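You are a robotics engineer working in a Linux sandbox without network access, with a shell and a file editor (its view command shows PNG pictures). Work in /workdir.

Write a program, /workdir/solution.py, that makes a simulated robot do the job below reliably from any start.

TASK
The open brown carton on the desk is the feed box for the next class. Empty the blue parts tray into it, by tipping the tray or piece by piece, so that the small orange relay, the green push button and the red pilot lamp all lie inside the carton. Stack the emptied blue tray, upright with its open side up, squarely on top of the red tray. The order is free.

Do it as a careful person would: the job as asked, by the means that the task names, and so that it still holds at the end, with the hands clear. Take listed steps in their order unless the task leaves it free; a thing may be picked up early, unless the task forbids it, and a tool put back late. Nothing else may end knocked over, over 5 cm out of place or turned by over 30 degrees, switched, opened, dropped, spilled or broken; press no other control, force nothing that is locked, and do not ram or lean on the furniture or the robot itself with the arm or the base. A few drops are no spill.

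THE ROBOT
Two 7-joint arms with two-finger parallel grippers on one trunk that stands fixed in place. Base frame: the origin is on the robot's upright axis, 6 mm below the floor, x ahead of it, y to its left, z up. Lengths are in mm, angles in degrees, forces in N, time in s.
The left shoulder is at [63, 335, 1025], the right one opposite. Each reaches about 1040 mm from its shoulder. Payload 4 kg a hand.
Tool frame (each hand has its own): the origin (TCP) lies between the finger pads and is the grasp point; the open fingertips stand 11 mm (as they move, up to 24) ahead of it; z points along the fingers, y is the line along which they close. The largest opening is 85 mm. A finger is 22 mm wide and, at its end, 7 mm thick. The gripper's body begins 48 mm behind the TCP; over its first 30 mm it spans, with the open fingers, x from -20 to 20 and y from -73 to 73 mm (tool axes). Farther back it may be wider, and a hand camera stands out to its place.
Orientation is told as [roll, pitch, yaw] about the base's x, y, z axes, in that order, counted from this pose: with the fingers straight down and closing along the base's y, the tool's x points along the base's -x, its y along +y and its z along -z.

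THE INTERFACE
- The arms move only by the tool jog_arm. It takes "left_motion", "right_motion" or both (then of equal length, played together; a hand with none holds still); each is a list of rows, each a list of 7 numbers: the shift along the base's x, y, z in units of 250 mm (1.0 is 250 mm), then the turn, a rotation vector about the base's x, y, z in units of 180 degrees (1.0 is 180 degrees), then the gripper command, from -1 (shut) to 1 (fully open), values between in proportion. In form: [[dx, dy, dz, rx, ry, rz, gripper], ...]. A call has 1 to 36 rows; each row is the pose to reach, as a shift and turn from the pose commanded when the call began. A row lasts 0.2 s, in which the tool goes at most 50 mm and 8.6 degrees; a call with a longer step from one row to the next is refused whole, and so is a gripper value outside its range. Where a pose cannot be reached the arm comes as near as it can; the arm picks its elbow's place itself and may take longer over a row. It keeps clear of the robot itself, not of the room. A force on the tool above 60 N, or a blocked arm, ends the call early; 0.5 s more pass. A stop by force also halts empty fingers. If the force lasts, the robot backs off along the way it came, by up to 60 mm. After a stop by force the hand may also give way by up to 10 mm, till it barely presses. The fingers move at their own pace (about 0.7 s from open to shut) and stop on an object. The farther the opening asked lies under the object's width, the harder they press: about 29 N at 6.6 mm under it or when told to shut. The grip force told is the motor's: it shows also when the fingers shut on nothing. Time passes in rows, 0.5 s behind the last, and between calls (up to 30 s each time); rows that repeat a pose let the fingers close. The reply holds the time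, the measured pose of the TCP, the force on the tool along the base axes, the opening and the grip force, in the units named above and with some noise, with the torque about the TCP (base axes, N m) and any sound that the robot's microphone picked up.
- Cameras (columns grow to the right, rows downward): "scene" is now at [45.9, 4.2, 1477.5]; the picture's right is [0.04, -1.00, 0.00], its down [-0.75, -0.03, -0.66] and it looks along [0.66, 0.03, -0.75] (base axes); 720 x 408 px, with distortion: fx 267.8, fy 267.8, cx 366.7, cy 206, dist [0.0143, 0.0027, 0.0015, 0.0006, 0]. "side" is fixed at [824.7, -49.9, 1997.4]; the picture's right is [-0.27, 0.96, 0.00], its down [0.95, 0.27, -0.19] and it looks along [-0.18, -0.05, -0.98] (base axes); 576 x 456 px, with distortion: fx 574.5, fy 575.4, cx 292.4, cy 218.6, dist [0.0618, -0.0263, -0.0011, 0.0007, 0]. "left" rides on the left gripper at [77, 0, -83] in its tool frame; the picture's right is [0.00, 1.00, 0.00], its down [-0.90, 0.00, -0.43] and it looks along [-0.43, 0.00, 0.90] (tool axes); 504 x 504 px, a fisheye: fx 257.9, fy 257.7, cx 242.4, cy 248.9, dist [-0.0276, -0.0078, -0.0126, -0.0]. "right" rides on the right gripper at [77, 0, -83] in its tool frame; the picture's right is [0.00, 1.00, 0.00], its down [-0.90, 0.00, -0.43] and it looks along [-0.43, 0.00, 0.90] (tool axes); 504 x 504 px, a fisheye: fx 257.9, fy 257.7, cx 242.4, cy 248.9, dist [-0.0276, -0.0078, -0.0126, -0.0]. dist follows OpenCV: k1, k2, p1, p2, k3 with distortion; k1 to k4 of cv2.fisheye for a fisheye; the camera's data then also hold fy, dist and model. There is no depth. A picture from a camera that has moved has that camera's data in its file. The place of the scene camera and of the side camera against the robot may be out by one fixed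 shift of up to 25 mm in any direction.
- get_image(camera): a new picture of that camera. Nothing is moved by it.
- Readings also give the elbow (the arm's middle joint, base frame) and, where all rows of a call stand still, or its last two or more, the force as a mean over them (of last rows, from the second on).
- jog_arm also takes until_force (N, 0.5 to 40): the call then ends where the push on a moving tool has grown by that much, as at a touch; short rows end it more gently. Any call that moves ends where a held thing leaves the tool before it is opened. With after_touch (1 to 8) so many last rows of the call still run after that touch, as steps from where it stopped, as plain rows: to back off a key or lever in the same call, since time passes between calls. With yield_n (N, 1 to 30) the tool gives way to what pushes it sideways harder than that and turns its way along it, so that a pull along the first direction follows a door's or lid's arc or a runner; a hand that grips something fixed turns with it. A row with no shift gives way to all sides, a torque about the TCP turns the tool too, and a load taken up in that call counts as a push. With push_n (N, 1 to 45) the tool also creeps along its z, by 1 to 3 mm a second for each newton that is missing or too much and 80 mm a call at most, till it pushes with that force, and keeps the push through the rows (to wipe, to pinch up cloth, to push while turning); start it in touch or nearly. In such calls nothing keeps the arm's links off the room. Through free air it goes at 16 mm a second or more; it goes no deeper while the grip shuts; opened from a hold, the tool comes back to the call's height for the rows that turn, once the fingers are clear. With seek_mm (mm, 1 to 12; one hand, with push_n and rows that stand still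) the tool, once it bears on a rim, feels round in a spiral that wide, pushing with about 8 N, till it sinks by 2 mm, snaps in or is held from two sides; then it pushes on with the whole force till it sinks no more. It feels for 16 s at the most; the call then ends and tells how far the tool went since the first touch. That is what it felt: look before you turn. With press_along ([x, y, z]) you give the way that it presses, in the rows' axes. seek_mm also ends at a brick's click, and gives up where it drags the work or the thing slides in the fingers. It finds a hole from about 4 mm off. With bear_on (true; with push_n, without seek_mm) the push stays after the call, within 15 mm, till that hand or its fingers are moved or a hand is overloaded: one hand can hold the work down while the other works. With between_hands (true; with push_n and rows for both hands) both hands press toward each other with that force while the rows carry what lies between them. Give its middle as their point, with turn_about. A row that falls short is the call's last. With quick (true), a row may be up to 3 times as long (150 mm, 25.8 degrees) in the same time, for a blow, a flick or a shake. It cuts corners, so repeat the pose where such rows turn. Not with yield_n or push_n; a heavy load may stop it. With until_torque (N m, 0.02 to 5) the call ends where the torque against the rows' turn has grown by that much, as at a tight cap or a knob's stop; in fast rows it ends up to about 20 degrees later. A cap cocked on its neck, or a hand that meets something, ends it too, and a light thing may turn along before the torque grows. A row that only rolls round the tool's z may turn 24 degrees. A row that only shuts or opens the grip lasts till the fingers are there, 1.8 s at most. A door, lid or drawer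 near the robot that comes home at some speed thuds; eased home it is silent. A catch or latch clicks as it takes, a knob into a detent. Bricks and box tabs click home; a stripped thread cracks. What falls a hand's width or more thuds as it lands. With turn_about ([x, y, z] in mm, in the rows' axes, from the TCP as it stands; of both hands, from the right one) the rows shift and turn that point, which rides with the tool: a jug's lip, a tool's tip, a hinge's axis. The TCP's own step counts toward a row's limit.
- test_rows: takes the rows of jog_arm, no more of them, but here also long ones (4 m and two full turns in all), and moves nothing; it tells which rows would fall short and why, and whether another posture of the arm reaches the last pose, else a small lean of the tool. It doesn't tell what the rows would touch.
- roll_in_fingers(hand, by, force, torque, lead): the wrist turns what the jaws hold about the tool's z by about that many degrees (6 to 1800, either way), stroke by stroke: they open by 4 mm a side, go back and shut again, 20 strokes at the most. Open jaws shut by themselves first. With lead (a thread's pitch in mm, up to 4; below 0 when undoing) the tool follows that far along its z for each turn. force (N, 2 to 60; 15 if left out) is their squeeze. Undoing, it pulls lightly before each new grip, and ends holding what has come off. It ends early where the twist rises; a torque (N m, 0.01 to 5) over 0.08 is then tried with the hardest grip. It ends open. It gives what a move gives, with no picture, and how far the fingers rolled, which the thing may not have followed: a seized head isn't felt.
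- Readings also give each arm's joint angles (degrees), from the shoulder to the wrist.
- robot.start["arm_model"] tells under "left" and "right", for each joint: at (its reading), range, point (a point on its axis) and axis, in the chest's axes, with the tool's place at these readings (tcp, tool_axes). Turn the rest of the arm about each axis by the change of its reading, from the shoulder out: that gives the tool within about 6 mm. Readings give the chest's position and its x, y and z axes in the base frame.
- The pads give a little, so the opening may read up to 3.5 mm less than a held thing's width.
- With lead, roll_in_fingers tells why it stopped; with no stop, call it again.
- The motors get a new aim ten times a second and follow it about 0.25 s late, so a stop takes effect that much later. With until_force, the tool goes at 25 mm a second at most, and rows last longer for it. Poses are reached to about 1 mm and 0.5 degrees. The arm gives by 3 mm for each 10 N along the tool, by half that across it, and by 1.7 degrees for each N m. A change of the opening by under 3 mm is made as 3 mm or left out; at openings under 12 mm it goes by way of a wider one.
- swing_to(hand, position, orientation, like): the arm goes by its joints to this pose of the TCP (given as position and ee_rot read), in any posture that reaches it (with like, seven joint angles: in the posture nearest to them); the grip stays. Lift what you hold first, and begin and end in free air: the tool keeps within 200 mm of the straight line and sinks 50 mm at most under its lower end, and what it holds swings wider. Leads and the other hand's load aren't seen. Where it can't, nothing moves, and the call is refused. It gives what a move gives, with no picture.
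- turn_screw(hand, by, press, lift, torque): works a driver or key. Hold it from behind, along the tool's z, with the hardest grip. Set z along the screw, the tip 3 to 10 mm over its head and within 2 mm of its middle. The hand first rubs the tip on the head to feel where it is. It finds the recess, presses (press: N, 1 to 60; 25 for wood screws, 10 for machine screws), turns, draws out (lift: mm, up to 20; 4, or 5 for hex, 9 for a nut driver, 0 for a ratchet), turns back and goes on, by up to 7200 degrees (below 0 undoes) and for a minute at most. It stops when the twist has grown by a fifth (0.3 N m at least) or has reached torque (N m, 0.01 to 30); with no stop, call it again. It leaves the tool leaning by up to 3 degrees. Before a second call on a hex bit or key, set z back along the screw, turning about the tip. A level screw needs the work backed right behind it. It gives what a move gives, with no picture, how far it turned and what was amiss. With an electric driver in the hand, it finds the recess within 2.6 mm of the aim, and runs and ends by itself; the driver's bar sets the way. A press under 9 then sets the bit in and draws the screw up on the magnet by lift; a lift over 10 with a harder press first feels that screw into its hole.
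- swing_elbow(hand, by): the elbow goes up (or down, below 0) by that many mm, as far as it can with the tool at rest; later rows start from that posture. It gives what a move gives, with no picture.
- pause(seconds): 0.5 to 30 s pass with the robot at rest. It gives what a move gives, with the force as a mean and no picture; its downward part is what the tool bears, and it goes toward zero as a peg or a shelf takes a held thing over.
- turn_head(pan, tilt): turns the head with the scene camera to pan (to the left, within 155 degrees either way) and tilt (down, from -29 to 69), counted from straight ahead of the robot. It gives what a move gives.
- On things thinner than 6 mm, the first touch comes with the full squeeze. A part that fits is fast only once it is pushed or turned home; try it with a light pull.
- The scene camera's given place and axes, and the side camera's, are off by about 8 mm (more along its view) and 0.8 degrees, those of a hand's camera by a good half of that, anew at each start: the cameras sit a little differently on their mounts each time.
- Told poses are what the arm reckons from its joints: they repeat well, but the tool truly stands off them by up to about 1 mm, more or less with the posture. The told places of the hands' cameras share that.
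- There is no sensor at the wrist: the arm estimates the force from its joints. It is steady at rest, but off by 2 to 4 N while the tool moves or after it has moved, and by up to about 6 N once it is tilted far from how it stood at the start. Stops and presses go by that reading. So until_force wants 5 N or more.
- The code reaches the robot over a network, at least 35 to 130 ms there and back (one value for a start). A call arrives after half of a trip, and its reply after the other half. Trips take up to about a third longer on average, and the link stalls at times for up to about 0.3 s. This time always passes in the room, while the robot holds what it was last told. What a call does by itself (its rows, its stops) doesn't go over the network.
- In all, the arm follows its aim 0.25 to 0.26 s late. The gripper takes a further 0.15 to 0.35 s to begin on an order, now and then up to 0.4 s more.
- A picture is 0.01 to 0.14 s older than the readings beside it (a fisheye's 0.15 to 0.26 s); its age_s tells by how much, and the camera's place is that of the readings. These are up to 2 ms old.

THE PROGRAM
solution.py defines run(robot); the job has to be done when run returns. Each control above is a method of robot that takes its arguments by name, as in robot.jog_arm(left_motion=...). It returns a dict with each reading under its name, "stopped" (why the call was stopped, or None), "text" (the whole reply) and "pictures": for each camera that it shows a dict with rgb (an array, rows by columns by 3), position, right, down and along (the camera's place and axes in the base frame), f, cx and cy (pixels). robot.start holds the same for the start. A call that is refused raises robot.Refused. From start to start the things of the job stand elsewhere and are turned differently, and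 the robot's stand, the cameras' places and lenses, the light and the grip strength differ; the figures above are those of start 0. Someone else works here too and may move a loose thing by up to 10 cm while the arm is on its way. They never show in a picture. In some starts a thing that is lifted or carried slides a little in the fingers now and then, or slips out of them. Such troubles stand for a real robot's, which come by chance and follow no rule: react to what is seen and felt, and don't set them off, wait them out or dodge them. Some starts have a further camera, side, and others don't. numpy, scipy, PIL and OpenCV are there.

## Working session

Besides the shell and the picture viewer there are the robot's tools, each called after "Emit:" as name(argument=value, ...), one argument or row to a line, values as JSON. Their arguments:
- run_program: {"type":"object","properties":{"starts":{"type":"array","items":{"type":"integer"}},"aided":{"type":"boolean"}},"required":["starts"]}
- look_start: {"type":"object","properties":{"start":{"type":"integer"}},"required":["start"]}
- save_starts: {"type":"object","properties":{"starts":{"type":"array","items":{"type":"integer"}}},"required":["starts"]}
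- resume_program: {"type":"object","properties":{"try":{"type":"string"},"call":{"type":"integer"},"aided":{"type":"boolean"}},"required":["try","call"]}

Start 0 reads:
clock: 0.0
left_position: [352.8, 130.8, 1238.8]
left_ee_rot: [0.0, 0.0, 0.0]
left_ft_force: [0.0, 0.0, 0.0]
left_moment: [0.0, 0.0, 0.0]
left_opening: 85.1
left_grip_force: 0.0
left_joint angles: [32.6, 8.0, -1.8, 62.1, 0.2, 109.8, 145.7]
left_elbow: [112.1, 303.1, 1441.0]
right_position: [339.4, -162.4, 1202.2]
right_ee_rot: [0.0, 0.1, -0.1]
right_ft_force: [0.0, 0.0, 0.0]
right_moment: [0.0, 0.0, 0.0]
right_opening: 85.1
right_grip_force: 0.0
right_joint angles: [29.1, 2.6, -1.7, 75.1, 0.1, 102.3, 149.1]
right_elbow: [78.9, -325.0, 1445.0]
chest position: [-0.1, -0.1, 1024.7]
chest axes: [[1.0, 0.0002, 0.0], [-0.0002, 1.0, 0.0], [0.0, 0.0, 1.0]]
head pan, tilt: [2.4, 48.4]
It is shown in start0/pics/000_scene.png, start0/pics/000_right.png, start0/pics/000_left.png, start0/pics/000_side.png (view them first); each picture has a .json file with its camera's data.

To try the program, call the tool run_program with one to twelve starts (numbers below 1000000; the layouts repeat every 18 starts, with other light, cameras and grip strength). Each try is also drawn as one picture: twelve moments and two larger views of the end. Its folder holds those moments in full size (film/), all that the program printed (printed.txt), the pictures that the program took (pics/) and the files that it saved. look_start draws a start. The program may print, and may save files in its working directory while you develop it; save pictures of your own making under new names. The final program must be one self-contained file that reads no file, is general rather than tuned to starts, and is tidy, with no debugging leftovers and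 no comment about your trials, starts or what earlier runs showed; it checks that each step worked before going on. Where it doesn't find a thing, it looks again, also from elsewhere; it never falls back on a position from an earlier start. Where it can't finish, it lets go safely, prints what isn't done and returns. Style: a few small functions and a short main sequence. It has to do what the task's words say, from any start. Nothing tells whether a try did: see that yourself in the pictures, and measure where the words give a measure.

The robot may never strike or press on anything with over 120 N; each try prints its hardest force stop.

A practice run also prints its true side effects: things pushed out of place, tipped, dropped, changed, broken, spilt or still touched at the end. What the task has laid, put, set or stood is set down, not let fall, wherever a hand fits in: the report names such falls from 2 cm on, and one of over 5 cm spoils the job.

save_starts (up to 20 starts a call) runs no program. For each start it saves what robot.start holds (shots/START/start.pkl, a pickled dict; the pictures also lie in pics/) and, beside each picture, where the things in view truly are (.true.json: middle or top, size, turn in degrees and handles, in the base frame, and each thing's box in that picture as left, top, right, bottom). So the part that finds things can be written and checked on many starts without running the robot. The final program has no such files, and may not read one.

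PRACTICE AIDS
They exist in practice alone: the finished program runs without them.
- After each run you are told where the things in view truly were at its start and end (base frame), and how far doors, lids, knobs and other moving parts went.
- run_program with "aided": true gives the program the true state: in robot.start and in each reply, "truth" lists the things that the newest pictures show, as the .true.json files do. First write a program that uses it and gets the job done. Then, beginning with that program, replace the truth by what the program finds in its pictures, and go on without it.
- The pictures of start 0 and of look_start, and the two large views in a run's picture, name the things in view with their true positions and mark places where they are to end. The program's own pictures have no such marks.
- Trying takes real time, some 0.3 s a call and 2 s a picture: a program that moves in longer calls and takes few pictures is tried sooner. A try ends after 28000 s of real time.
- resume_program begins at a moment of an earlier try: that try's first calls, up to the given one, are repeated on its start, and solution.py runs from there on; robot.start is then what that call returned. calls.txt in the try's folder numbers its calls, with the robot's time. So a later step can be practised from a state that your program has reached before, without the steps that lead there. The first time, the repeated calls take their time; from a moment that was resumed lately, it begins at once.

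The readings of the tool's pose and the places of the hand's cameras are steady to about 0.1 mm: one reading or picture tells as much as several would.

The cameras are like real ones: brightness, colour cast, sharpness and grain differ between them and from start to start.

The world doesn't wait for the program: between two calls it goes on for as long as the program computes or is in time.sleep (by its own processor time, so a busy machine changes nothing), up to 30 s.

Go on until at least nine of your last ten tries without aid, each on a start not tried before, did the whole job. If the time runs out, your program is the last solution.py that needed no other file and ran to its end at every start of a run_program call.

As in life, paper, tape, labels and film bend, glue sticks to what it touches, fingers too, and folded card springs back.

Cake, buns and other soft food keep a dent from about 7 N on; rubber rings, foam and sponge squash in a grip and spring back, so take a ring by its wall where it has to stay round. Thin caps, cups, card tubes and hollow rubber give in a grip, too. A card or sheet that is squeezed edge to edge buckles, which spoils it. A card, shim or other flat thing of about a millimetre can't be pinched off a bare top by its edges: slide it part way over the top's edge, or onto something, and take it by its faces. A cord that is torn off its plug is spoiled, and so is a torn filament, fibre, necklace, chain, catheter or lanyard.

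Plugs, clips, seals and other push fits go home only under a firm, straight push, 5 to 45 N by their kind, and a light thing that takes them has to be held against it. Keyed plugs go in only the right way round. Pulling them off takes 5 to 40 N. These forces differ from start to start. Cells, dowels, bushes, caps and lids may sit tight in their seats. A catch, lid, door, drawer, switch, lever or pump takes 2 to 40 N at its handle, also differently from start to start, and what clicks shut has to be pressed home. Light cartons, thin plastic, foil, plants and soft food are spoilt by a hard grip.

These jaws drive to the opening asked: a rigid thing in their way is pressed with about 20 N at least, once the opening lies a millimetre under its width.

```bash
cd /workdir; ls -laR . | head -50; cat start0/pics/*.json; nproc; free -g; python3 -c "import cv2, scipy, numpy; print(cv2.__version__, scipy.__version__, numpy.__version__)"
```

```text
.:
total 16
drwxr-xr-x  4 agent agent 4096 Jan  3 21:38 .
drwxr-xr-x 22 root  root  4096 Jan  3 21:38 ..
drwxr-xr-x  2 agent agent 4096 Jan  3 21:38 pics
drwxr-xr-x  3 agent agent 4096 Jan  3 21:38 start0

./pics:
total 8
drwxr-xr-x 2 agent agent 4096 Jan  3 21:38 .
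drwxr-xr-x 4 agent agent 4096 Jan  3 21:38 ..

./start0:
total 12
drwxr-xr-x 3 agent agent 4096 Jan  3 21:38 .
drwxr-xr-x 4 agent agent 4096 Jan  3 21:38 ..
drwxr-xr-x 2 agent agent 4096 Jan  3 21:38 pics

./start0/pics:
total 1608
drwxr-xr-x 2 agent agent   4096 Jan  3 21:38 .
drwxr-xr-x 3 agent agent   4096 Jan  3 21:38 ..
-rw-r--r-- 1 agent agent    270 Jan  1  1970 000_left.json
-rw-r--r-- 1 agent agent 373547 Jan  1  1970 000_left.png
-rw-r--r-- 1 agent agent    267 Jan  1  1970 000_right.json
-rw-r--r-- 1 agent agent 344945 Jan  1  1970 000_right.png
-rw-r--r-- 1 agent agent    270 Jan  1  1970 000_scene.json
-rw-r--r-- 1 agent agent 454416 Jan  1  1970 000_scene.png
-rw-r--r-- 1 agent agent    274 Jan  1  1970 000_side.json
-rw-r--r-- 1 agent agent 439911 Jan  1  1970 000_side.png
{"position": [275.3, 131.3, 1320.7], "right": [-0.0003, 1.0, 0.0007], "down": [0.9027, -0.0001, 0.4303], "along": [0.4303, 0.0008, -0.9027], "f": 257.9, "cx": 242.4, "cy": 248.9, "fy": 257.7, "dist": [-0.0276, -0.0078, -0.0126, -0.0], "model": "fisheye", "age_s": 0.182}{"position": [262.7, -161.7, 1286.2], "right": [0.0015, 1.0, 0.0007], "down": [0.9033, -0.0016, 0.4289], "along": [0.4289, 0.0, -0.9033], "f": 257.9, "cx": 242.4, "cy": 248.9, "fy": 257.7, "dist": [-0.0276, -0.0078, -0.0126, -0.0], "model": "fisheye", "age_s": 0.225}{"position": [45.9, 4.2, 1477.5], "right": [0.0415, -0.9991, 0.0], "down": [-0.7476, -0.0311, -0.6634], "along": [0.6628, 0.0275, -0.7483], "f": 267.8, "cx": 366.7, "cy": 206.0, "fy": 267.8, "dist": [0.0143, 0.0027, 0.0015, 0.0006, 0], "model": "radial", "age_s": 0.026}{"position": [824.7, -49.9, 1997.4], "right": [-0.2703, 0.9628, 0.0], "down": [0.9454, 0.2654, -0.1892], "along": [-0.1821, -0.0511, -0.9819], "f": 574.5, "cx": 292.4, "cy": 218.6, "fy": 575.4, "dist":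 [0.0618, -0.0263, -0.0011, 0.0007, 0], "model": "radial", "age_s": 0.06}2
               total        used        free      shared  buff/cache   available
Mem:               3           0           3           0           0           3
Swap:              0           0           0
4.12.0 1.16.1 2.3.5
```

View /workdir/start0/pics/000_scene.png

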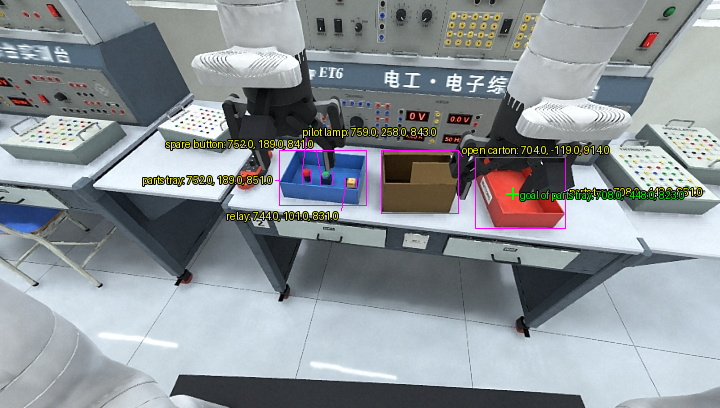

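View /workdir/start0/pics/000_right.png

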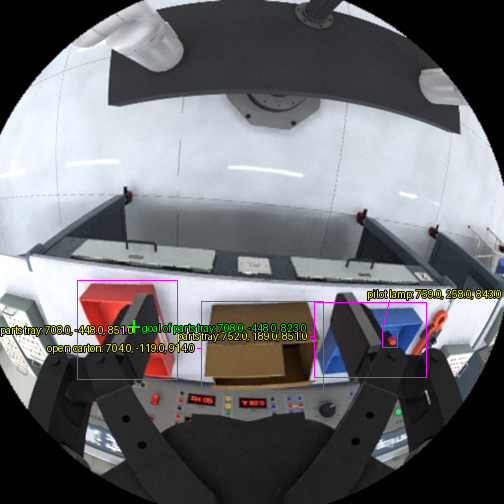

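View /workdir/start0/pics/000_left.png

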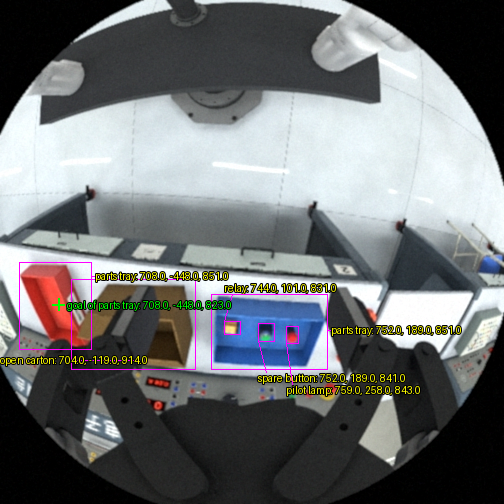

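View /workdir/start0/pics/000_side.png

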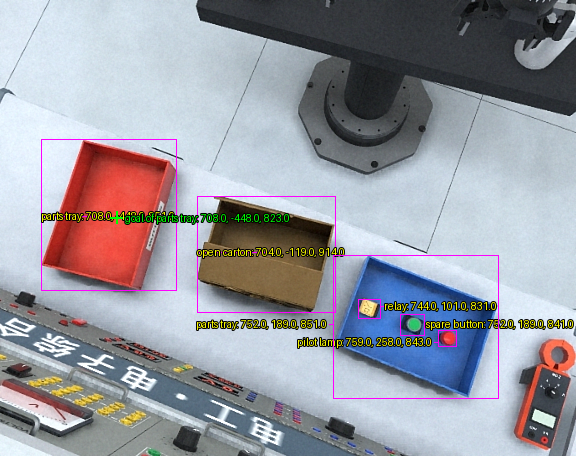

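Emit:
save_starts(
  starts=[0,1,2,3,4,5,6,7,8,9,10,11,12,13,14,15,16,17],
)

```text
shots/0: start.pkl, pics/000_scene.true.json, pics/000_right.true.json, pics/000_left.true.json, pics/000_side.true.json
shots/1: start.pkl, pics/000_scene.true.json, pics/000_right.true.json, pics/000_left.true.json, pics/000_side.true.json
shots/2: start.pkl, pics/000_scene.true.json, pics/000_right.true.json, pics/000_left.true.json, pics/000_side.true.json
shots/3: start.pkl, pics/000_scene.true.json, pics/000_right.true.json, pics/000_left.true.json, pics/000_side.true.json
shots/4: start.pkl, pics/000_scene.true.json, pics/000_right.true.json, pics/000_left.true.json, pics/000_side.true.json
shots/5: start.pkl, pics/000_scene.true.json, pics/000_right.true.json, pics/000_left.true.json, pics/000_side.true.json
shots/6: start.pkl, pics/000_scene.true.json, pics/000_right.true.json, pics/000_left.true.json, pics/000_side.true.json
shots/7: start.pkl, pics/000_scene.true.json, pics/000_right.true.json, pics/000_left.true.json, pics/000_side.true.json
shots/8: start.pkl, pics/000_scene.true.json, pics/000_right.true.json, pics/000_left.true.json, pics/000_side.true.json
shots/9: start.pkl, pics/000_scene.true.json, pics/000_right.true.json, pics/000_left.true.json, pics/000_side.true.json
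shots/10: start.pkl, pics/000_scene.true.json, pics/000_right.true.json, pics/000_left.true.json, pics/000_side.true.json
shots/11: start.pkl, pics/000_scene.true.json, pics/000_right.true.json, pics/000_left.true.json, pics/000_side.true.json
shots/12: start.pkl, pics/000_scene.true.json, pics/000_right.true.json, pics/000_left.true.json, pics/000_side.true.json
shots/13: start.pkl, pics/000_scene.true.json, pics/000_right.true.json, pics/000_left.true.json, pics/000_side.true.json
shots/14: start.pkl, pics/000_scene.true.json, pics/000_right.true.json, pics/000_left.true.json, pics/000_side.true.json
shots/15: start.pkl, pics/000_scene.true.json, pics/000_right.true.json, pics/000_left.true.json, pics/000_side.true.json
shots/16: start.pkl, pics/000_scene.true.json, pics/000_right.true.json, pics/000_left.true.json, pics/000_side.true.json
shots/17: start.pkl, pics/000_scene.true.json, pics/000_right.true.json, pics/000_left.true.json, pics/000_side.true.json
```

```bash
cd /workdir; ls shots/0 shots/0/pics; cat shots/0/pics/000_side.true.json; echo; cat shots/0/pics/000_scene.true.json; python3 -c "
import pickle
s=pickle.load(open('shots/0/start.pkl','rb'))
for k,v in s.items():
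    if k=='pictures':
        for c,p in v.items(): print(c,{a:(b if a!='rgb' else (b.shape,b.dtype)) for a,b in p.items()})
    else: print(k,repr(v))
"
```

```text
shots/0:
pics
start.pkl

shots/0/pics:
000_left.json
000_left.png
000_left.true.json
000_right.json
000_right.png
000_right.true.json
000_scene.json
000_scene.png
000_scene.true.json
000_side.json
000_side.png
000_side.true.json
{"time_s": 0.0, "things": [{"name": "relay", "centre": [744.0, 101.0, 831.0], "size": [28.0, 22.0, 36.0], "yaw": -6.0, "tilt": 91, "foot_top_z": [819.0, 842.0], "box": [358, 299, 380, 318]}, {"name": "open carton", "centre": [704.0, -119.0, 914.0], "size": [220.0, 160.0, 196.0], "yaw": 92.0, "tilt": 0, "foot_top_z": [816.0, 1012.0], "box": [197, 196, 335, 312]}, {"name": "spare button", "centre": [752.0, 189.0, 841.0], "size": [30.0, 36.0, 42.0], "yaw": -6.0, "tilt": 0, "foot_top_z": [820.0, 862.0], "box": [400, 314, 424, 335]}, {"name": "pilot lamp", "centre": [759.0, 258.0, 843.0], "size": [29.0, 29.0, 47.0], "yaw": -6.0, "tilt": 0, "foot_top_z": [820.0, 867.0], "box": [438, 330, 456, 346]}, {"name": "parts tray", "centre": [752.0, 189.0, 851.0], "size": [260.0, 180.0, 70.0], "yaw": 84.0, "tilt": 0, "foot_top_z": [816.0, 886.0], "box": [333, 255, 498, 398]}, {"name": "parts tray", "centre": [708.0, -448.0, 851.0], "size": [260.0, 180.0, 70.0], "yaw": -178.0, "tilt": 0, "foot_top_z": [816.0, 886.0], "box": [41, 139, 176, 290]}]}
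{"time_s": 0.0, "things": [{"name": "relay", "centre": [744.0, 101.0, 831.0], "size": [28.0, 22.0, 36.0], "yaw": -6.0, "tilt": 91, "foot_top_z": [819.0, 842.0], "box": [345, 177, 356, 187]}, {"name": "open carton", "centre": [704.0, -119.0, 914.0], "size": [220.0, 160.0, 196.0], "yaw": 92.0, "tilt": 0, "foot_top_z": [816.0, 1012.0], "box": [381, 150, 458, 213]}, {"name": "spare button", "centre": [752.0, 189.0, 841.0], "size": [30.0, 36.0, 42.0], "yaw": -6.0, "tilt": 0, "foot_top_z": [820.0, 862.0], "box": [320, 171, 332, 185]}, {"name": "pilot lamp", "centre": [759.0, 258.0, 843.0], "size": [29.0, 29.0, 47.0], "yaw": -6.0, "tilt": 0, "foot_top_z": [820.0, 867.0], "box": [302, 169, 311, 183]}, {"name": "parts tray", "centre": [752.0, 189.0, 851.0], "size": [260.0, 180.0, 70.0], "yaw": 84.0, "tilt": 0, "foot_top_z": [816.0, 886.0], "box": [279, 150, 366, 205]}, {"name": "parts tray", "centre": [708.0, -448.0, 851.0], "size": [260.0, 180.0, 70.0], "yaw": -178.0, "tilt": 0, "foot_top_z": [816.0, 886.0], "box": [475, 157, 565, 228]}]}stopped None
text 'clock: 0.0\nleft_position: [352.8, 130.8, 1238.8]\nleft_ee_rot: [0.0, 0.0, 0.0]\nleft_ft_force: [0.0, 0.0, 0.0]\nleft_moment: [0.0, 0.0, 0.0]\nleft_opening: 85.1\nleft_grip_force: 0.0\nleft_joint angles: [32.6, 8.0, -1.8, 62.1, 0.2, 109.8, 145.7]\nleft_elbow: [112.1, 303.1, 1441.0]\nright_position: [339.4, -162.4, 1202.2]\nright_ee_rot: [0.0, 0.1, -0.1]\nright_ft_force: [0.0, 0.0, 0.0]\nright_moment: [0.0, 0.0, 0.0]\nright_opening: 85.1\nright_grip_force: 0.0\nright_joint angles: [29.1, 2.6, -1.7, 75.1, 0.1, 102.3, 149.1]\nright_elbow: [78.9, -325.0, 1445.0]\nchest position: [-0.1, -0.1, 1024.7]\nchest axes: [[1.0, 0.0002, 0.0], [-0.0002, 1.0, 0.0], [0.0, 0.0, 1.0]]\nhead pan, tilt: [2.4, 48.4]'
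clock 0.0
left_position [352.8, 130.8, 1238.8]
left_ee_rot [0.0, 0.0, 0.0]
left_ft_force [0.0, 0.0, 0.0]
left_moment [0.0, 0.0, 0.0]
left_opening 85.1
left_grip_force 0.0
left_joint angles [32.6, 8.0, -1.8, 62.1, 0.2, 109.8, 145.7]
left_elbow [112.1, 303.1, 1441.0]
right_position [339.4, -162.4, 1202.2]
right_ee_rot [0.0, 0.1, -0.1]
right_ft_force [0.0, 0.0, 0.0]
right_moment [0.0, 0.0, 0.0]
right_opening 85.1
right_grip_force 0.0
right_joint angles [29.1, 2.6, -1.7, 75.1, 0.1, 102.3, 149.1]
right_elbow [78.9, -325.0, 1445.0]
chest position [-0.1, -0.1, 1024.7]
chest axes [[1.0, 0.0002, 0.0], [-0.0002, 1.0, 0.0], [0.0, 0.0, 1.0]]
head pan, tilt [2.4, 48.4]
scene {'position': array([  45.9,    4.2, 1477.5]), 'right': array([ 0.0415, -0.9991,  0.    ]), 'down': array([-0.7476, -0.0311, -0.6634]), 'along': array([ 0.6628,  0.0275, -0.7483]), 'f': 267.8, 'cx': 366.7, 'cy': 206.0, 'fy': 267.8, 'dist': array([0.0143, 0.0027, 0.0015, 0.0006, 0.    ]), 'model': 'radial', 'age_s': 0.026, 'rgb': ((408, 720, 3), dtype('uint8'))}
right {'position': array([ 262.7, -161.7, 1286.2]), 'right': array([1.5e-03, 1.0e+00, 7.0e-04]), 'down': array([ 0.9033, -0.0016,  0.4289]), 'along': array([ 0.4289,  0.    , -0.9033]), 'f': 257.9, 'cx': 242.4, 'cy': 248.9, 'fy': 257.7, 'dist': array([-0.0276, -0.0078, -0.0126, -0.    ]), 'model': 'fisheye', 'age_s': 0.225, 'rgb': ((504, 504, 3), dtype('uint8'))}
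left {'position': array([ 275.3,  131.3, 1320.7]), 'right': array([-3.e-04,  1.e+00,  7.e-04]), 'down': array([ 9.027e-01, -1.000e-04,  4.303e-01]), 'along': array([ 4.303e-01,  8.000e-04, -9.027e-01]), 'f': 257.9, 'cx': 242.4, 'cy': 248.9, 'fy': 257.7, 'dist': array([-0.0276, -0.0078, -0.0126, -0.    ]), 'model': 'fisheye', 'age_s': 0.182, 'rgb': ((504, 504, 3), dtype('uint8'))}
side {'position': array([ 824.7,  -49.9, 1997.4]), 'right': array([-0.2703,  0.9628,  0.    ]), 'down': array([ 0.9454,  0.2654, -0.1892]), 'along': array([-0.1821, -0.0511, -0.9819]), 'f': 574.5, 'cx': 292.4, 'cy': 218.6, 'fy': 575.4, 'dist': array([ 0.0618, -0.0263, -0.0011,  0.0007,  0.    ]), 'model': 'radial', 'age_s': 0.06, 'rgb': ((456, 576, 3), dtype('uint8'))}
arm_model {'left': {'at': [32.6, 8.01, -1.8, 62.13, 0.24, 109.84, 145.71], 'range': [[-175.0, 175.0], [-126.0, 126.0], [-175.0, 175.0], [2.0, 145.0], [-175.0, 175.0], [-117.0, 117.0], [-175.0, 175.0]], 'point': [[60.0, 330.0, -128.4], [62.9, 334.5, 0.0], [91.0, 324.1, 208.3], [112.1, 303.0, 416.7], [270.5, 187.3, 487.5], [352.7, 131.1, 523.5], [352.6, 130.8, 356.1]], 'axis': [[0.0, 0.0, -1.0], [0.5387, 0.8425, 0.0], [0.1174, -0.0751, 0.9902], [0.5647, 0.8253, -0.0044], [0.7771, -0.5298, 0.3398], [0.5635, 0.8261, -0.0004], [0.0001, -0.0005, -1.0]], 'slides': [False, False, False, False, False, False, False], 'tcp': [352.6, 130.8, 214.0], 'tool_axes': [[-1.0, 0.0001, -0.0001], [0.0001, 1.0, -0.0005], [0.0001, -0.0005, -1.0]]}, 'right': {'at': [29.1, 2.65, -1.71, 75.1, 0.07, 102.33, 149.1], 'range': [[-175.0, 175.0], [-126.0, 126.0], [-175.0, 175.0], [2.0, 145.0], [-175.0, 175.0], [-117.0, 117.0], [-175.0, 175.0]], 'point': [[60.0, -330.0, -128.4], [62.6, -334.7, 0.0], [74.2, -335.5, 210.2], [79.4, -325.3, 420.3], [251.1, -215.6, 464.6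], [340.0, -162.4, 487.1], [339.7, -162.4, 319.6]], 'axis': [[0.0, 0.0, 1.0], [-0.4864, 0.8738, 0.0], [-0.0404, -0.0225, -0.9989], [-0.5122, 0.8589, 0.0014], [-0.8394, -0.5003, -0.2123], [-0.512, 0.859, 0.0003], [0.0013, 0.0004, 1.0]], 'slides': [False, False, False, False, False, False, False], 'tcp': [339.5, -162.4, 177.6], 'tool_axes': [[-1.0, 0.0018, 0.0013], [0.0018, 1.0, -0.0004], [-0.0013, -0.0004, -1.0]]}}
```

```bash
cd /workdir; cat > tab.py <<'E'
import pickle,json,glob,sys
for i in map(int,sys.argv[1:]):
    s=pickle.load(open(f'shots/{i}/start.pkl','rb'))
    th={}
    for f in glob.glob(f'shots/{i}/pics/*.true.json'):
        for t in json.load(open(f))['things']:
            th[(t['name'],tuple(t['centre']))]=t
    print('==',i,list(s['pictures']),s['left_position'],s['right_position'],s['head pan, tilt'],s['chest position'], s['pictures']['scene']['position'],s['pictures']['scene']['f'],s['pictures']['scene']['rgb'].shape,s['pictures']['left']['f'],s['pictures'].get('side',{}).get('position'))
    for k,t in sorted(th.items()):
        print('   ',{a:b for a,b in t.items() if a!='box'})
E
python3 tab.py $(seq 0 17)
python3 -c "
from PIL import Image
for cam,name in (('side','side'),('scene','scene')):
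  for k in range(2):
    ims=[Image.open(f'shots/{i}/pics/000_{cam}.png') for i in range(9*k,9*k+9)]
    w,h=ims[0].size
    M=Image.new('RGB',(w*3,h*3))
    for j,m in enumerate(ims): M.paste(m,(j%3*w,j//3*h))
    M.save(f'pics/m_{name}{k}.png')
"
```

```text
== 0 ['scene', 'right', 'left', 'side'] [352.8, 130.8, 1238.8] [339.4, -162.4, 1202.2] [2.4, 48.4] [-0.1, -0.1, 1024.7] [  45.9    4.2 1477.5] 267.8 (408, 720, 3) 257.9 [ 824.7  -49.9 1997.4]
    {'name': 'open carton', 'centre': [704.0, -119.0, 914.0], 'size': [220.0, 160.0, 196.0], 'yaw': 92.0, 'tilt': 0, 'foot_top_z': [816.0, 1012.0]}
    {'name': 'parts tray', 'centre': [708.0, -448.0, 851.0], 'size': [260.0, 180.0, 70.0], 'yaw': -178.0, 'tilt': 0, 'foot_top_z': [816.0, 886.0]}
    {'name': 'parts tray', 'centre': [752.0, 189.0, 851.0], 'size': [260.0, 180.0, 70.0], 'yaw': 84.0, 'tilt': 0, 'foot_top_z': [816.0, 886.0]}
    {'name': 'pilot lamp', 'centre': [759.0, 258.0, 843.0], 'size': [29.0, 29.0, 47.0], 'yaw': -6.0, 'tilt': 0, 'foot_top_z': [820.0, 867.0]}
    {'name': 'relay', 'centre': [744.0, 101.0, 831.0], 'size': [28.0, 22.0, 36.0], 'yaw': -6.0, 'tilt': 91, 'foot_top_z': [819.0, 842.0]}
    {'name': 'spare button', 'centre': [752.0, 189.0, 841.0], 'size': [30.0, 36.0, 42.0], 'yaw': -6.0, 'tilt': 0, 'foot_top_z': [820.0, 862.0]}
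== 1 ['scene', 'right', 'left', 'side'] [350.6, 136.8, 1197.2] [362.2, -101.0, 1197.3] [-15.8, 51.5] [0.0, 0.1, 1024.7] [  37.9  -26.6 1472.2] 246.8 (408, 720, 3) 257.9 [ 641.6  -37.7 2028.1]
    {'name': 'open carton', 'centre': [689.0, -63.0, 908.0], 'size': [220.0, 160.0, 196.0], 'yaw': -17.0, 'tilt': 0, 'foot_top_z': [810.0, 1006.0]}
    {'name': 'parts tray', 'centre': [614.0, -449.0, 845.0], 'size': [260.0, 180.0, 70.0], 'yaw': 91.0, 'tilt': 0, 'foot_top_z': [810.0, 880.0]}
    {'name': 'parts tray', 'centre': [697.0, 204.0, 845.0], 'size': [260.0, 180.0, 70.0], 'yaw': 84.0, 'tilt': 0, 'foot_top_z': [810.0, 880.0]}
    {'name': 'pilot lamp', 'centre': [704.0, 273.0, 838.0], 'size': [29.0, 29.0, 47.0], 'yaw': -6.0, 'tilt': 0, 'foot_top_z': [814.0, 861.0]}
    {'name': 'relay', 'centre': [687.0, 116.0, 825.0], 'size': [28.0, 22.0, 36.0], 'yaw': -6.0, 'tilt': 91, 'foot_top_z': [814.0, 836.0]}
    {'name': 'spare button', 'centre': [697.0, 204.0, 835.0], 'size': [30.0, 36.0, 42.0], 'yaw': -6.0, 'tilt': 0, 'foot_top_z': [814.0, 856.0]}
== 2 ['scene', 'right', 'left', 'side'] [295.7, 232.4, 1228.5] [375.9, -10.0, 1244.9] [-7.7, 43.9] [0.0, -0.1, 1024.9] [  50.8  -14.5 1485.9] 291.6 (408, 720, 3) 257.9 [ 685.3 -138.5 2030.1]
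    {'name': 'open carton', 'centre': [695.0, 40.0, 912.0], 'size': [220.0, 160.0, 196.0], 'yaw': -110.0, 'tilt': 0, 'foot_top_z': [814.0, 1010.0]}
    {'name': 'parts tray', 'centre': [648.0, 354.0, 849.0], 'size': [260.0, 180.0, 70.0], 'yaw': 95.0, 'tilt': 0, 'foot_top_z': [814.0, 884.0]}
    {'name': 'parts tray', 'centre': [714.0, -318.0, 849.0], 'size': [260.0, 180.0, 70.0], 'yaw': -22.0, 'tilt': 0, 'foot_top_z': [814.0, 884.0]}
    {'name': 'pilot lamp', 'centre': [642.0, 424.0, 842.0], 'size': [29.0, 29.0, 47.0], 'yaw': 5.0, 'tilt': 0, 'foot_top_z': [818.0, 865.0]}
    {'name': 'relay', 'centre': [656.0, 266.0, 829.0], 'size': [28.0, 22.0, 36.0], 'yaw': 5.0, 'tilt': 91, 'foot_top_z': [818.0, 840.0]}
    {'name': 'spare button', 'centre': [648.0, 354.0, 839.0], 'size': [30.0, 36.0, 42.0], 'yaw': 5.0, 'tilt': 0, 'foot_top_z': [818.0, 860.0]}
== 3 ['scene', 'right', 'left', 'side'] [369.3, 74.7, 1200.9] [321.6, -195.2, 1201.4] [-21.9, 44.7] [0.0, -0.0, 1024.8] [  43.   -39.7 1484.2] 307.3 (408, 720, 3) 257.9 [ 856.5 -389.  1976.7]
    {'name': 'open carton', 'centre': [761.0, -250.0, 913.0], 'size': [220.0, 160.0, 196.0], 'yaw': -24.0, 'tilt': 0, 'foot_top_z': [815.0, 1010.0]}
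    {'name': 'parts tray', 'centre': [676.0, -548.0, 850.0], 'size': [260.0, 180.0, 70.0], 'yaw': -31.0, 'tilt': 0, 'foot_top_z': [815.0, 885.0]}
    {'name': 'parts tray', 'centre': [774.0, 32.0, 850.0], 'size': [260.0, 180.0, 70.0], 'yaw': 83.0, 'tilt': 0, 'foot_top_z': [815.0, 885.0]}
    {'name': 'pilot lamp', 'centre': [783.0, 102.0, 842.0], 'size': [29.0, 29.0, 47.0], 'yaw': -7.0, 'tilt': 0, 'foot_top_z': [819.0, 866.0]}
    {'name': 'relay', 'centre': [764.0, -55.0, 829.0], 'size': [28.0, 22.0, 36.0], 'yaw': -7.0, 'tilt': 91, 'foot_top_z': [818.0, 841.0]}
    {'name': 'spare button', 'centre': [774.0, 32.0, 840.0], 'size': [30.0, 36.0, 42.0], 'yaw': -7.0, 'tilt': 0, 'foot_top_z': [819.0, 861.0]}
== 4 ['scene', 'right', 'left', 'side'] [321.2, 195.4, 1192.4] [363.0, -100.1, 1192.3] [-13.7, 42.9] [-0.0, 0.1, 1024.7] [  49.8  -25.9 1487.8] 330.1 (408, 720, 3) 257.9 [ 357.   -89.4 2042. ]
    {'name': 'open carton', 'centre': [752.0, -64.0, 904.0], 'size': [220.0, 160.0, 196.0], 'yaw': 0.0, 'tilt': 0, 'foot_top_z': [806.0, 1002.0]}
    {'name': 'parts tray', 'centre': [669.0, -465.0, 841.0], 'size': [260.0, 180.0, 70.0], 'yaw': 84.0, 'tilt': 0, 'foot_top_z': [806.0, 876.0]}
    {'name': 'parts tray', 'centre': [763.0, 237.0, 841.0], 'size': [260.0, 180.0, 70.0], 'yaw': 84.0, 'tilt': 0, 'foot_top_z': [806.0, 876.0]}
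    {'name': 'pilot lamp', 'centre': [771.0, 306.0, 833.0], 'size': [29.0, 29.0, 47.0], 'yaw': -6.0, 'tilt': 0, 'foot_top_z': [810.0, 857.0]}
    {'name': 'relay', 'centre': [754.0, 149.0, 821.0], 'size': [28.0, 22.0, 36.0], 'yaw': -6.0, 'tilt': 91, 'foot_top_z': [809.0, 832.0]}
    {'name': 'spare button', 'centre': [763.0, 237.0, 831.0], 'size': [30.0, 36.0, 42.0], 'yaw': -6.0, 'tilt': 0, 'foot_top_z': [810.0, 852.0]}
== 5 ['scene', 'right', 'left', 'side'] [313.3, 209.3, 1214.5] [365.7, -88.5, 1187.8] [-7.7, 34.5] [-0.1, 0.1, 1024.9] [  60.4  -15.8 1504.3] 291.4 (408, 720, 3) 257.9 [ 870.8 -271.4 2007. ]
    {'name': 'open carton', 'centre': [666.0, -37.0, 899.0], 'size': [220.0, 160.0, 196.0], 'yaw': 96.0, 'tilt': 0, 'foot_top_z': [801.0, 997.0]}
    {'name': 'parts tray', 'centre': [666.0, -426.0, 836.0], 'size': [260.0, 180.0, 70.0], 'yaw': 72.0, 'tilt': 0, 'foot_top_z': [801.0, 871.0]}
    {'name': 'parts tray', 'centre': [770.0, 229.0, 836.0], 'size': [260.0, 180.0, 70.0], 'yaw': 89.0, 'tilt': 0, 'foot_top_z': [801.0, 871.0]}
    {'name': 'pilot lamp', 'centre': [772.0, 299.0, 829.0], 'size': [29.0, 29.0, 47.0], 'yaw': -1.0, 'tilt': 0, 'foot_top_z': [805.0, 852.0]}
    {'name': 'relay', 'centre': [768.0, 141.0, 816.0], 'size': [28.0, 22.0, 36.0], 'yaw': -1.0, 'tilt': 91, 'foot_top_z': [805.0, 827.0]}
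    {'name': 'spare button', 'centre': [770.0, 229.0, 826.0], 'size': [30.0, 36.0, 42.0], 'yaw': -1.0, 'tilt': 0, 'foot_top_z': [805.0, 847.0]}
== 6 ['scene', 'right', 'left', 'side'] [290.7, 238.9, 1231.5] [369.3, -72.5, 1201.9] [-9.0, 51.0] [0.1, -0.0, 1024.8] [  41.2  -15.4 1473. ] 293.2 (408, 720, 3) 257.9 [ 631.5 -272.2 2006.9]
    {'name': 'open carton', 'centre': [620.0, -24.0, 913.0], 'size': [220.0, 160.0, 196.0], 'yaw': 6.0, 'tilt': 0, 'foot_top_z': [815.0, 1010.0]}
    {'name': 'parts tray', 'centre': [611.0, 327.0, 850.0], 'size': [260.0, 180.0, 70.0], 'yaw': 96.0, 'tilt': 0, 'foot_top_z': [815.0, 885.0]}
    {'name': 'parts tray', 'centre': [680.0, -325.0, 850.0], 'size': [260.0, 180.0, 70.0], 'yaw': 129.0, 'tilt': 0, 'foot_top_z': [815.0, 885.0]}
    {'name': 'pilot lamp', 'centre': [604.0, 397.0, 842.0], 'size': [29.0, 29.0, 47.0], 'yaw': 6.0, 'tilt': 0, 'foot_top_z': [819.0, 866.0]}
    {'name': 'relay', 'centre': [620.0, 240.0, 829.0], 'size': [28.0, 22.0, 36.0], 'yaw': 6.0, 'tilt': 91, 'foot_top_z': [818.0, 841.0]}
    {'name': 'spare button', 'centre': [611.0, 327.0, 840.0], 'size': [30.0, 36.0, 42.0], 'yaw': 6.0, 'tilt': 0, 'foot_top_z': [819.0, 861.0]}
== 7 ['scene', 'right', 'left', 'side'] [322.6, 193.5, 1223.2] [457.1, -52.8, 1202.5] [4.4, 48.5] [-0.0, 0.1, 1024.9] [  45.5    7.7 1477.4] 328.8 (408, 720, 3) 257.9 [ 574.   322.6 1977.4]
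    {'name': 'open carton', 'centre': [707.0, -33.0, 913.0], 'size': [220.0, 160.0, 196.0], 'yaw': 14.0, 'tilt': 0, 'foot_top_z': [816.0, 1011.0]}
    {'name': 'parts tray', 'centre': [638.0, 312.0, 851.0], 'size': [260.0, 180.0, 70.0], 'yaw': 94.0, 'tilt': 0, 'foot_top_z': [816.0, 886.0]}
    {'name': 'parts tray', 'centre': [730.0, -375.0, 851.0], 'size': [260.0, 180.0, 70.0], 'yaw': 129.0, 'tilt': 0, 'foot_top_z': [816.0, 886.0]}
    {'name': 'pilot lamp', 'centre': [633.0, 382.0, 843.0], 'size': [29.0, 29.0, 47.0], 'yaw': 4.0, 'tilt': 0, 'foot_top_z': [820.0, 867.0]}
    {'name': 'relay', 'centre': [644.0, 224.0, 830.0], 'size': [28.0, 22.0, 36.0], 'yaw': 4.0, 'tilt': 91, 'foot_top_z': [819.0, 842.0]}
    {'name': 'spare button', 'centre': [638.0, 312.0, 841.0], 'size': [30.0, 36.0, 42.0], 'yaw': 4.0, 'tilt': 0, 'foot_top_z': [820.0, 862.0]}
== 8 ['scene', 'right', 'left', 'side'] [338.9, 163.8, 1209.3] [370.6, -64.3, 1189.0] [8.1, 50.7] [-0.0, -0.0, 1024.6] [  41.8   14.  1473.5] 320.1 (408, 720, 3) 257.9 [ 865.7  158.2 1931.4]
    {'name': 'open carton', 'centre': [730.0, -54.0, 900.0], 'size': [220.0, 160.0, 196.0], 'yaw': 6.0, 'tilt': 0, 'foot_top_z': [802.0, 998.0]}
    {'name': 'parts tray', 'centre': [693.0, -304.0, 837.0], 'size': [260.0, 180.0, 70.0], 'yaw': 97.0, 'tilt': 0, 'foot_top_z': [802.0, 872.0]}
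    {'name': 'parts tray', 'centre': [712.0, 247.0, 837.0], 'size': [260.0, 180.0, 70.0], 'yaw': 94.0, 'tilt': 0, 'foot_top_z': [802.0, 872.0]}
    {'name': 'pilot lamp', 'centre': [707.0, 317.0, 830.0], 'size': [29.0, 29.0, 47.0], 'yaw': 4.0, 'tilt': 0, 'foot_top_z': [806.0, 853.0]}
    {'name': 'relay', 'centre': [719.0, 159.0, 817.0], 'size': [28.0, 22.0, 36.0], 'yaw': 4.0, 'tilt': 91, 'foot_top_z': [806.0, 828.0]}
    {'name': 'spare button', 'centre': [712.0, 247.0, 827.0], 'size': [30.0, 36.0, 42.0], 'yaw': 4.0, 'tilt': 0, 'foot_top_z': [806.0, 848.0]}
== 9 ['scene', 'right', 'left', 'side'] [328.7, 182.1, 1190.7] [369.1, -72.6, 1190.8] [-7.2, 46.4] [0.1, 0.0, 1024.8] [  47.8  -13.  1481.1] 298.3 (408, 720, 3) 257.9 [ 701.3 -288.6 2041.1]
    {'name': 'open carton', 'centre': [691.0, -33.0, 902.0], 'size': [220.0, 160.0, 196.0], 'yaw': -96.0, 'tilt': 0, 'foot_top_z': [804.0, 1000.0]}
    {'name': 'parts tray', 'centre': [705.0, -425.0, 839.0], 'size': [260.0, 180.0, 70.0], 'yaw': -109.0, 'tilt': 0, 'foot_top_z': [804.0, 874.0]}
    {'name': 'parts tray', 'centre': [751.0, 283.0, 839.0], 'size': [260.0, 180.0, 70.0], 'yaw': 86.0, 'tilt': 0, 'foot_top_z': [804.0, 874.0]}
    {'name': 'pilot lamp', 'centre': [756.0, 353.0, 831.0], 'size': [29.0, 29.0, 47.0], 'yaw': -4.0, 'tilt': 0, 'foot_top_z': [808.0, 855.0]}
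    {'name': 'relay', 'centre': [745.0, 195.0, 819.0], 'size': [28.0, 22.0, 36.0], 'yaw': -4.0, 'tilt': 91, 'foot_top_z': [807.0, 830.0]}
    {'name': 'spare button', 'centre': [751.0, 283.0, 829.0], 'size': [30.0, 36.0, 42.0], 'yaw': -4.0, 'tilt': 0, 'foot_top_z': [808.0, 850.0]}
== 10 ['scene', 'right', 'left', 'side'] [350.2, 137.7, 1197.5] [349.6, -139.7, 1224.5] [-16.4, 41.8] [0.1, -0.0, 1024.8] [  49.7  -31.  1489.7] 255.0 (408, 720, 3) 257.9 [ 650.7 -349.1 1931.5]
    {'name': 'open carton', 'centre': [646.0, -103.0, 909.0], 'size': [220.0, 160.0, 196.0], 'yaw': 2.0, 'tilt': 0, 'foot_top_z': [811.0, 1006.0]}
    {'name': 'parts tray', 'centre': [693.0, 182.0, 846.0], 'size': [260.0, 180.0, 70.0], 'yaw': 95.0, 'tilt': 0, 'foot_top_z': [811.0, 881.0]}
    {'name': 'parts tray', 'centre': [727.0, -352.0, 846.0], 'size': [260.0, 180.0, 70.0], 'yaw': -178.0, 'tilt': 0, 'foot_top_z': [811.0, 881.0]}
    {'name': 'pilot lamp', 'centre': [687.0, 252.0, 838.0], 'size': [29.0, 29.0, 47.0], 'yaw': 5.0, 'tilt': 0, 'foot_top_z': [815.0, 862.0]}
    {'name': 'relay', 'centre': [700.0, 94.0, 825.0], 'size': [28.0, 22.0, 36.0], 'yaw': 5.0, 'tilt': 91, 'foot_top_z': [814.0, 837.0]}
    {'name': 'spare button', 'centre': [693.0, 182.0, 836.0], 'size': [30.0, 36.0, 42.0], 'yaw': 5.0, 'tilt': 0, 'foot_top_z': [815.0, 857.0]}
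== 11 ['scene', 'right', 'left', 'side'] [319.3, 199.0, 1200.5] [458.1, -37.6, 1200.5] [-8.3, 36.5] [0.1, -0.0, 1024.9] [  58.5  -16.8 1500.2] 323.9 (408, 720, 3) 257.9 [ 755.9 -294.  1954.9]
    {'name': 'open carton', 'centre': [692.0, 23.0, 912.0], 'size': [220.0, 160.0, 196.0], 'yaw': 3.0, 'tilt': 0, 'foot_top_z': [814.0, 1009.0]}
    {'name': 'parts tray', 'centre': [662.0, 300.0, 849.0], 'size': [260.0, 180.0, 70.0], 'yaw': 96.0, 'tilt': 0, 'foot_top_z': [814.0, 884.0]}
    {'name': 'parts tray', 'centre': [746.0, -298.0, 849.0], 'size': [260.0, 180.0, 70.0], 'yaw': 34.0, 'tilt': 0, 'foot_top_z': [814.0, 884.0]}
    {'name': 'pilot lamp', 'centre': [655.0, 370.0, 841.0], 'size': [29.0, 29.0, 47.0], 'yaw': 6.0, 'tilt': 0, 'foot_top_z': [818.0, 865.0]}
    {'name': 'relay', 'centre': [671.0, 212.0, 828.0], 'size': [28.0, 22.0, 36.0], 'yaw': 6.0, 'tilt': 91, 'foot_top_z': [817.0, 840.0]}
    {'name': 'spare button', 'centre': [662.0, 300.0, 839.0], 'size': [30.0, 36.0, 42.0], 'yaw': 6.0, 'tilt': 0, 'foot_top_z': [818.0, 860.0]}
== 12 ['scene', 'right', 'left', 'side'] [346.4, 145.7, 1200.6] [343.1, -153.9, 1200.8] [-9.2, 46.5] [0.1, -0.0, 1024.7] [  47.1  -16.8 1481. ] 293.2 (408, 720, 3) 257.9 [ 795.5   66.4 1955.2]
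    {'name': 'open carton', 'centre': [641.0, -194.0, 912.0], 'size': [220.0, 160.0, 196.0], 'yaw': 12.0, 'tilt': 0, 'foot_top_z': [814.0, 1010.0]}
    {'name': 'parts tray', 'centre': [597.0, -480.0, 849.0], 'size': [260.0, 180.0, 70.0], 'yaw': 39.0, 'tilt': 0, 'foot_top_z': [814.0, 884.0]}
    {'name': 'parts tray', 'centre': [688.0, 112.0, 849.0], 'size': [260.0, 180.0, 70.0], 'yaw': 85.0, 'tilt': 0, 'foot_top_z': [814.0, 884.0]}
    {'name': 'pilot lamp', 'centre': [694.0, 182.0, 842.0], 'size': [29.0, 29.0, 47.0], 'yaw': -5.0, 'tilt': 0, 'foot_top_z': [818.0, 865.0]}
    {'name': 'relay', 'centre': [680.0, 24.0, 829.0], 'size': [28.0, 22.0, 36.0], 'yaw': -5.0, 'tilt': 91, 'foot_top_z': [818.0, 840.0]}
    {'name': 'spare button', 'centre': [688.0, 112.0, 839.0], 'size': [30.0, 36.0, 42.0], 'yaw': -5.0, 'tilt': 0, 'foot_top_z': [818.0, 860.0]}
== 13 ['scene', 'right', 'left', 'side'] [329.4, 181.6, 1206.2] [362.7, -99.1, 1206.1] [-1.4, 39.9] [0.1, -0.1, 1024.9] [  56.3   -2.8 1493.6] 285.2 (408, 720, 3) 257.9 [ 977.8  -47.7 1980.8]
    {'name': 'open carton', 'centre': [734.0, -132.0, 917.0], 'size': [220.0, 160.0, 196.0], 'yaw': 2.0, 'tilt': 0, 'foot_top_z': [820.0, 1015.0]}
    {'name': 'parts tray', 'centre': [749.0, 186.0, 855.0], 'size': [260.0, 180.0, 70.0], 'yaw': 95.0, 'tilt': 0, 'foot_top_z': [820.0, 890.0]}
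    {'name': 'parts tray', 'centre': [777.0, -432.0, 855.0], 'size': [260.0, 180.0, 70.0], 'yaw': 81.0, 'tilt': 0, 'foot_top_z': [820.0, 890.0]}
    {'name': 'pilot lamp', 'centre': [743.0, 256.0, 847.0], 'size': [29.0, 29.0, 47.0], 'yaw': 5.0, 'tilt': 0, 'foot_top_z': [824.0, 871.0]}
    {'name': 'relay', 'centre': [756.0, 99.0, 834.0], 'size': [28.0, 22.0, 36.0], 'yaw': 5.0, 'tilt': 91, 'foot_top_z': [823.0, 846.0]}
    {'name': 'spare button', 'centre': [749.0, 186.0, 845.0], 'size': [30.0, 36.0, 42.0], 'yaw': 5.0, 'tilt': 0, 'foot_top_z': [824.0, 866.0]}
== 14 ['scene', 'right', 'left', 'side'] [340.1, 161.1, 1199.7] [346.0, -146.9, 1235.1] [-11.6, 32.8] [0.0, 0.1, 1025.0] [  60.6  -24.  1507.9] 247.2 (408, 720, 3) 257.9 [ 848.5  -64.9 1952.4]
    {'name': 'open carton', 'centre': [638.0, -198.0, 911.0], 'size': [220.0, 160.0, 196.0], 'yaw': 84.0, 'tilt': 0, 'foot_top_z': [813.0, 1009.0]}
    {'name': 'parts tray', 'centre': [639.0, -462.0, 848.0], 'size': [260.0, 180.0, 70.0], 'yaw': -180.0, 'tilt': 0, 'foot_top_z': [813.0, 883.0]}
    {'name': 'parts tray', 'centre': [706.0, 121.0, 848.0], 'size': [260.0, 180.0, 70.0], 'yaw': 87.0, 'tilt': 0, 'foot_top_z': [813.0, 883.0]}
    {'name': 'pilot lamp', 'centre': [710.0, 191.0, 840.0], 'size': [29.0, 29.0, 47.0], 'yaw': -3.0, 'tilt': 0, 'foot_top_z': [817.0, 864.0]}
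    {'name': 'relay', 'centre': [701.0, 33.0, 828.0], 'size': [28.0, 22.0, 36.0], 'yaw': -3.0, 'tilt': 91, 'foot_top_z': [816.0, 839.0]}
    {'name': 'spare button', 'centre': [706.0, 121.0, 838.0], 'size': [30.0, 36.0, 42.0], 'yaw': -3.0, 'tilt': 0, 'foot_top_z': [817.0, 859.0]}
== 15 ['scene', 'right', 'left', 'side'] [341.7, 158.5, 1226.3] [356.4, -121.5, 1197.5] [-7.5, 47.8] [0.1, 0.1, 1024.8] [  45.9  -13.3 1478.5] 313.7 (408, 720, 3) 257.9 [ 712.4  158.2 1975.7]
    {'name': 'open carton', 'centre': [661.0, -138.0, 909.0], 'size': [220.0, 160.0, 196.0], 'yaw': -3.0, 'tilt': 0, 'foot_top_z': [811.0, 1006.0]}
    {'name': 'parts tray', 'centre': [662.0, -431.0, 846.0], 'size': [260.0, 180.0, 70.0], 'yaw': 118.0, 'tilt': 0, 'foot_top_z': [811.0, 881.0]}
    {'name': 'parts tray', 'centre': [679.0, 191.0, 846.0], 'size': [260.0, 180.0, 70.0], 'yaw': 91.0, 'tilt': 0, 'foot_top_z': [811.0, 881.0]}
    {'name': 'pilot lamp', 'centre': [678.0, 261.0, 838.0], 'size': [29.0, 29.0, 47.0], 'yaw': 1.0, 'tilt': 0, 'foot_top_z': [815.0, 862.0]}
    {'name': 'relay', 'centre': [681.0, 103.0, 826.0], 'size': [28.0, 22.0, 36.0], 'yaw': 1.0, 'tilt': 91, 'foot_top_z': [814.0, 837.0]}
    {'name': 'spare button', 'centre': [679.0, 191.0, 836.0], 'size': [30.0, 36.0, 42.0], 'yaw': 1.0, 'tilt': 0, 'foot_top_z': [815.0, 857.0]}
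== 16 ['scene', 'right', 'left', 'side'] [310.7, 210.5, 1243.5] [357.7, -118.7, 1196.7] [-13.6, 50.7] [0.0, 0.1, 1024.7] [  40.1  -23.2 1473.6] 289.7 (408, 720, 3) 257.9 [ 701.6  122.5 2035.1]
    {'name': 'open carton', 'centre': [721.0, -85.0, 908.0], 'size': [220.0, 160.0, 196.0], 'yaw': -21.0, 'tilt': 0, 'foot_top_z': [810.0, 1006.0]}
    {'name': 'parts tray', 'centre': [703.0, -365.0, 845.0], 'size': [260.0, 180.0, 70.0], 'yaw': 73.0, 'tilt': 0, 'foot_top_z': [810.0, 880.0]}
    {'name': 'parts tray', 'centre': [773.0, 263.0, 845.0], 'size': [260.0, 180.0, 70.0], 'yaw': 85.0, 'tilt': 0, 'foot_top_z': [810.0, 880.0]}
    {'name': 'pilot lamp', 'centre': [778.0, 333.0, 838.0], 'size': [29.0, 29.0, 47.0], 'yaw': -5.0, 'tilt': 0, 'foot_top_z': [814.0, 861.0]}
    {'name': 'relay', 'centre': [766.0, 176.0, 825.0], 'size': [28.0, 22.0, 36.0], 'yaw': -5.0, 'tilt': 91, 'foot_top_z': [814.0, 836.0]}
    {'name': 'spare button', 'centre': [773.0, 263.0, 835.0], 'size': [30.0, 36.0, 42.0], 'yaw': -5.0, 'tilt': 0, 'foot_top_z': [814.0, 856.0]}
== 17 ['scene', 'right', 'left', 'side'] [316.9, 203.2, 1231.7] [368.9, -72.3, 1194.5] [5.0, 50.0] [0.1, 0.1, 1024.6] [  43.4    8.7 1474.7] 313.2 (408, 720, 3) 257.9 [ 597.3  -73.2 2036.3]
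    {'name': 'open carton', 'centre': [701.0, -86.0, 906.0], 'size': [220.0, 160.0, 196.0], 'yaw': 105.0, 'tilt': 0, 'foot_top_z': [809.0, 1004.0]}
    {'name': 'parts tray', 'centre': [764.0, 317.0, 844.0], 'size': [260.0, 180.0, 70.0], 'yaw': 90.0, 'tilt': 0, 'foot_top_z': [809.0, 879.0]}
    {'name': 'parts tray', 'centre': [791.0, -341.0, 844.0], 'size': [260.0, 180.0, 70.0], 'yaw': 168.0, 'tilt': 0, 'foot_top_z': [809.0, 879.0]}
    {'name': 'pilot lamp', 'centre': [763.0, 387.0, 836.0], 'size': [29.0, 29.0, 47.0], 'yaw': 0.0, 'tilt': 0, 'foot_top_z': [813.0, 860.0]}
    {'name': 'relay', 'centre': [765.0, 229.0, 823.0], 'size': [28.0, 22.0, 36.0], 'yaw': 0.0, 'tilt': 91, 'foot_top_z': [812.0, 835.0]}
    {'name': 'spare button', 'centre': [764.0, 317.0, 834.0], 'size': [30.0, 36.0, 42.0], 'yaw': 0.0, 'tilt': 0, 'foot_top_z': [813.0, 855.0]}
```

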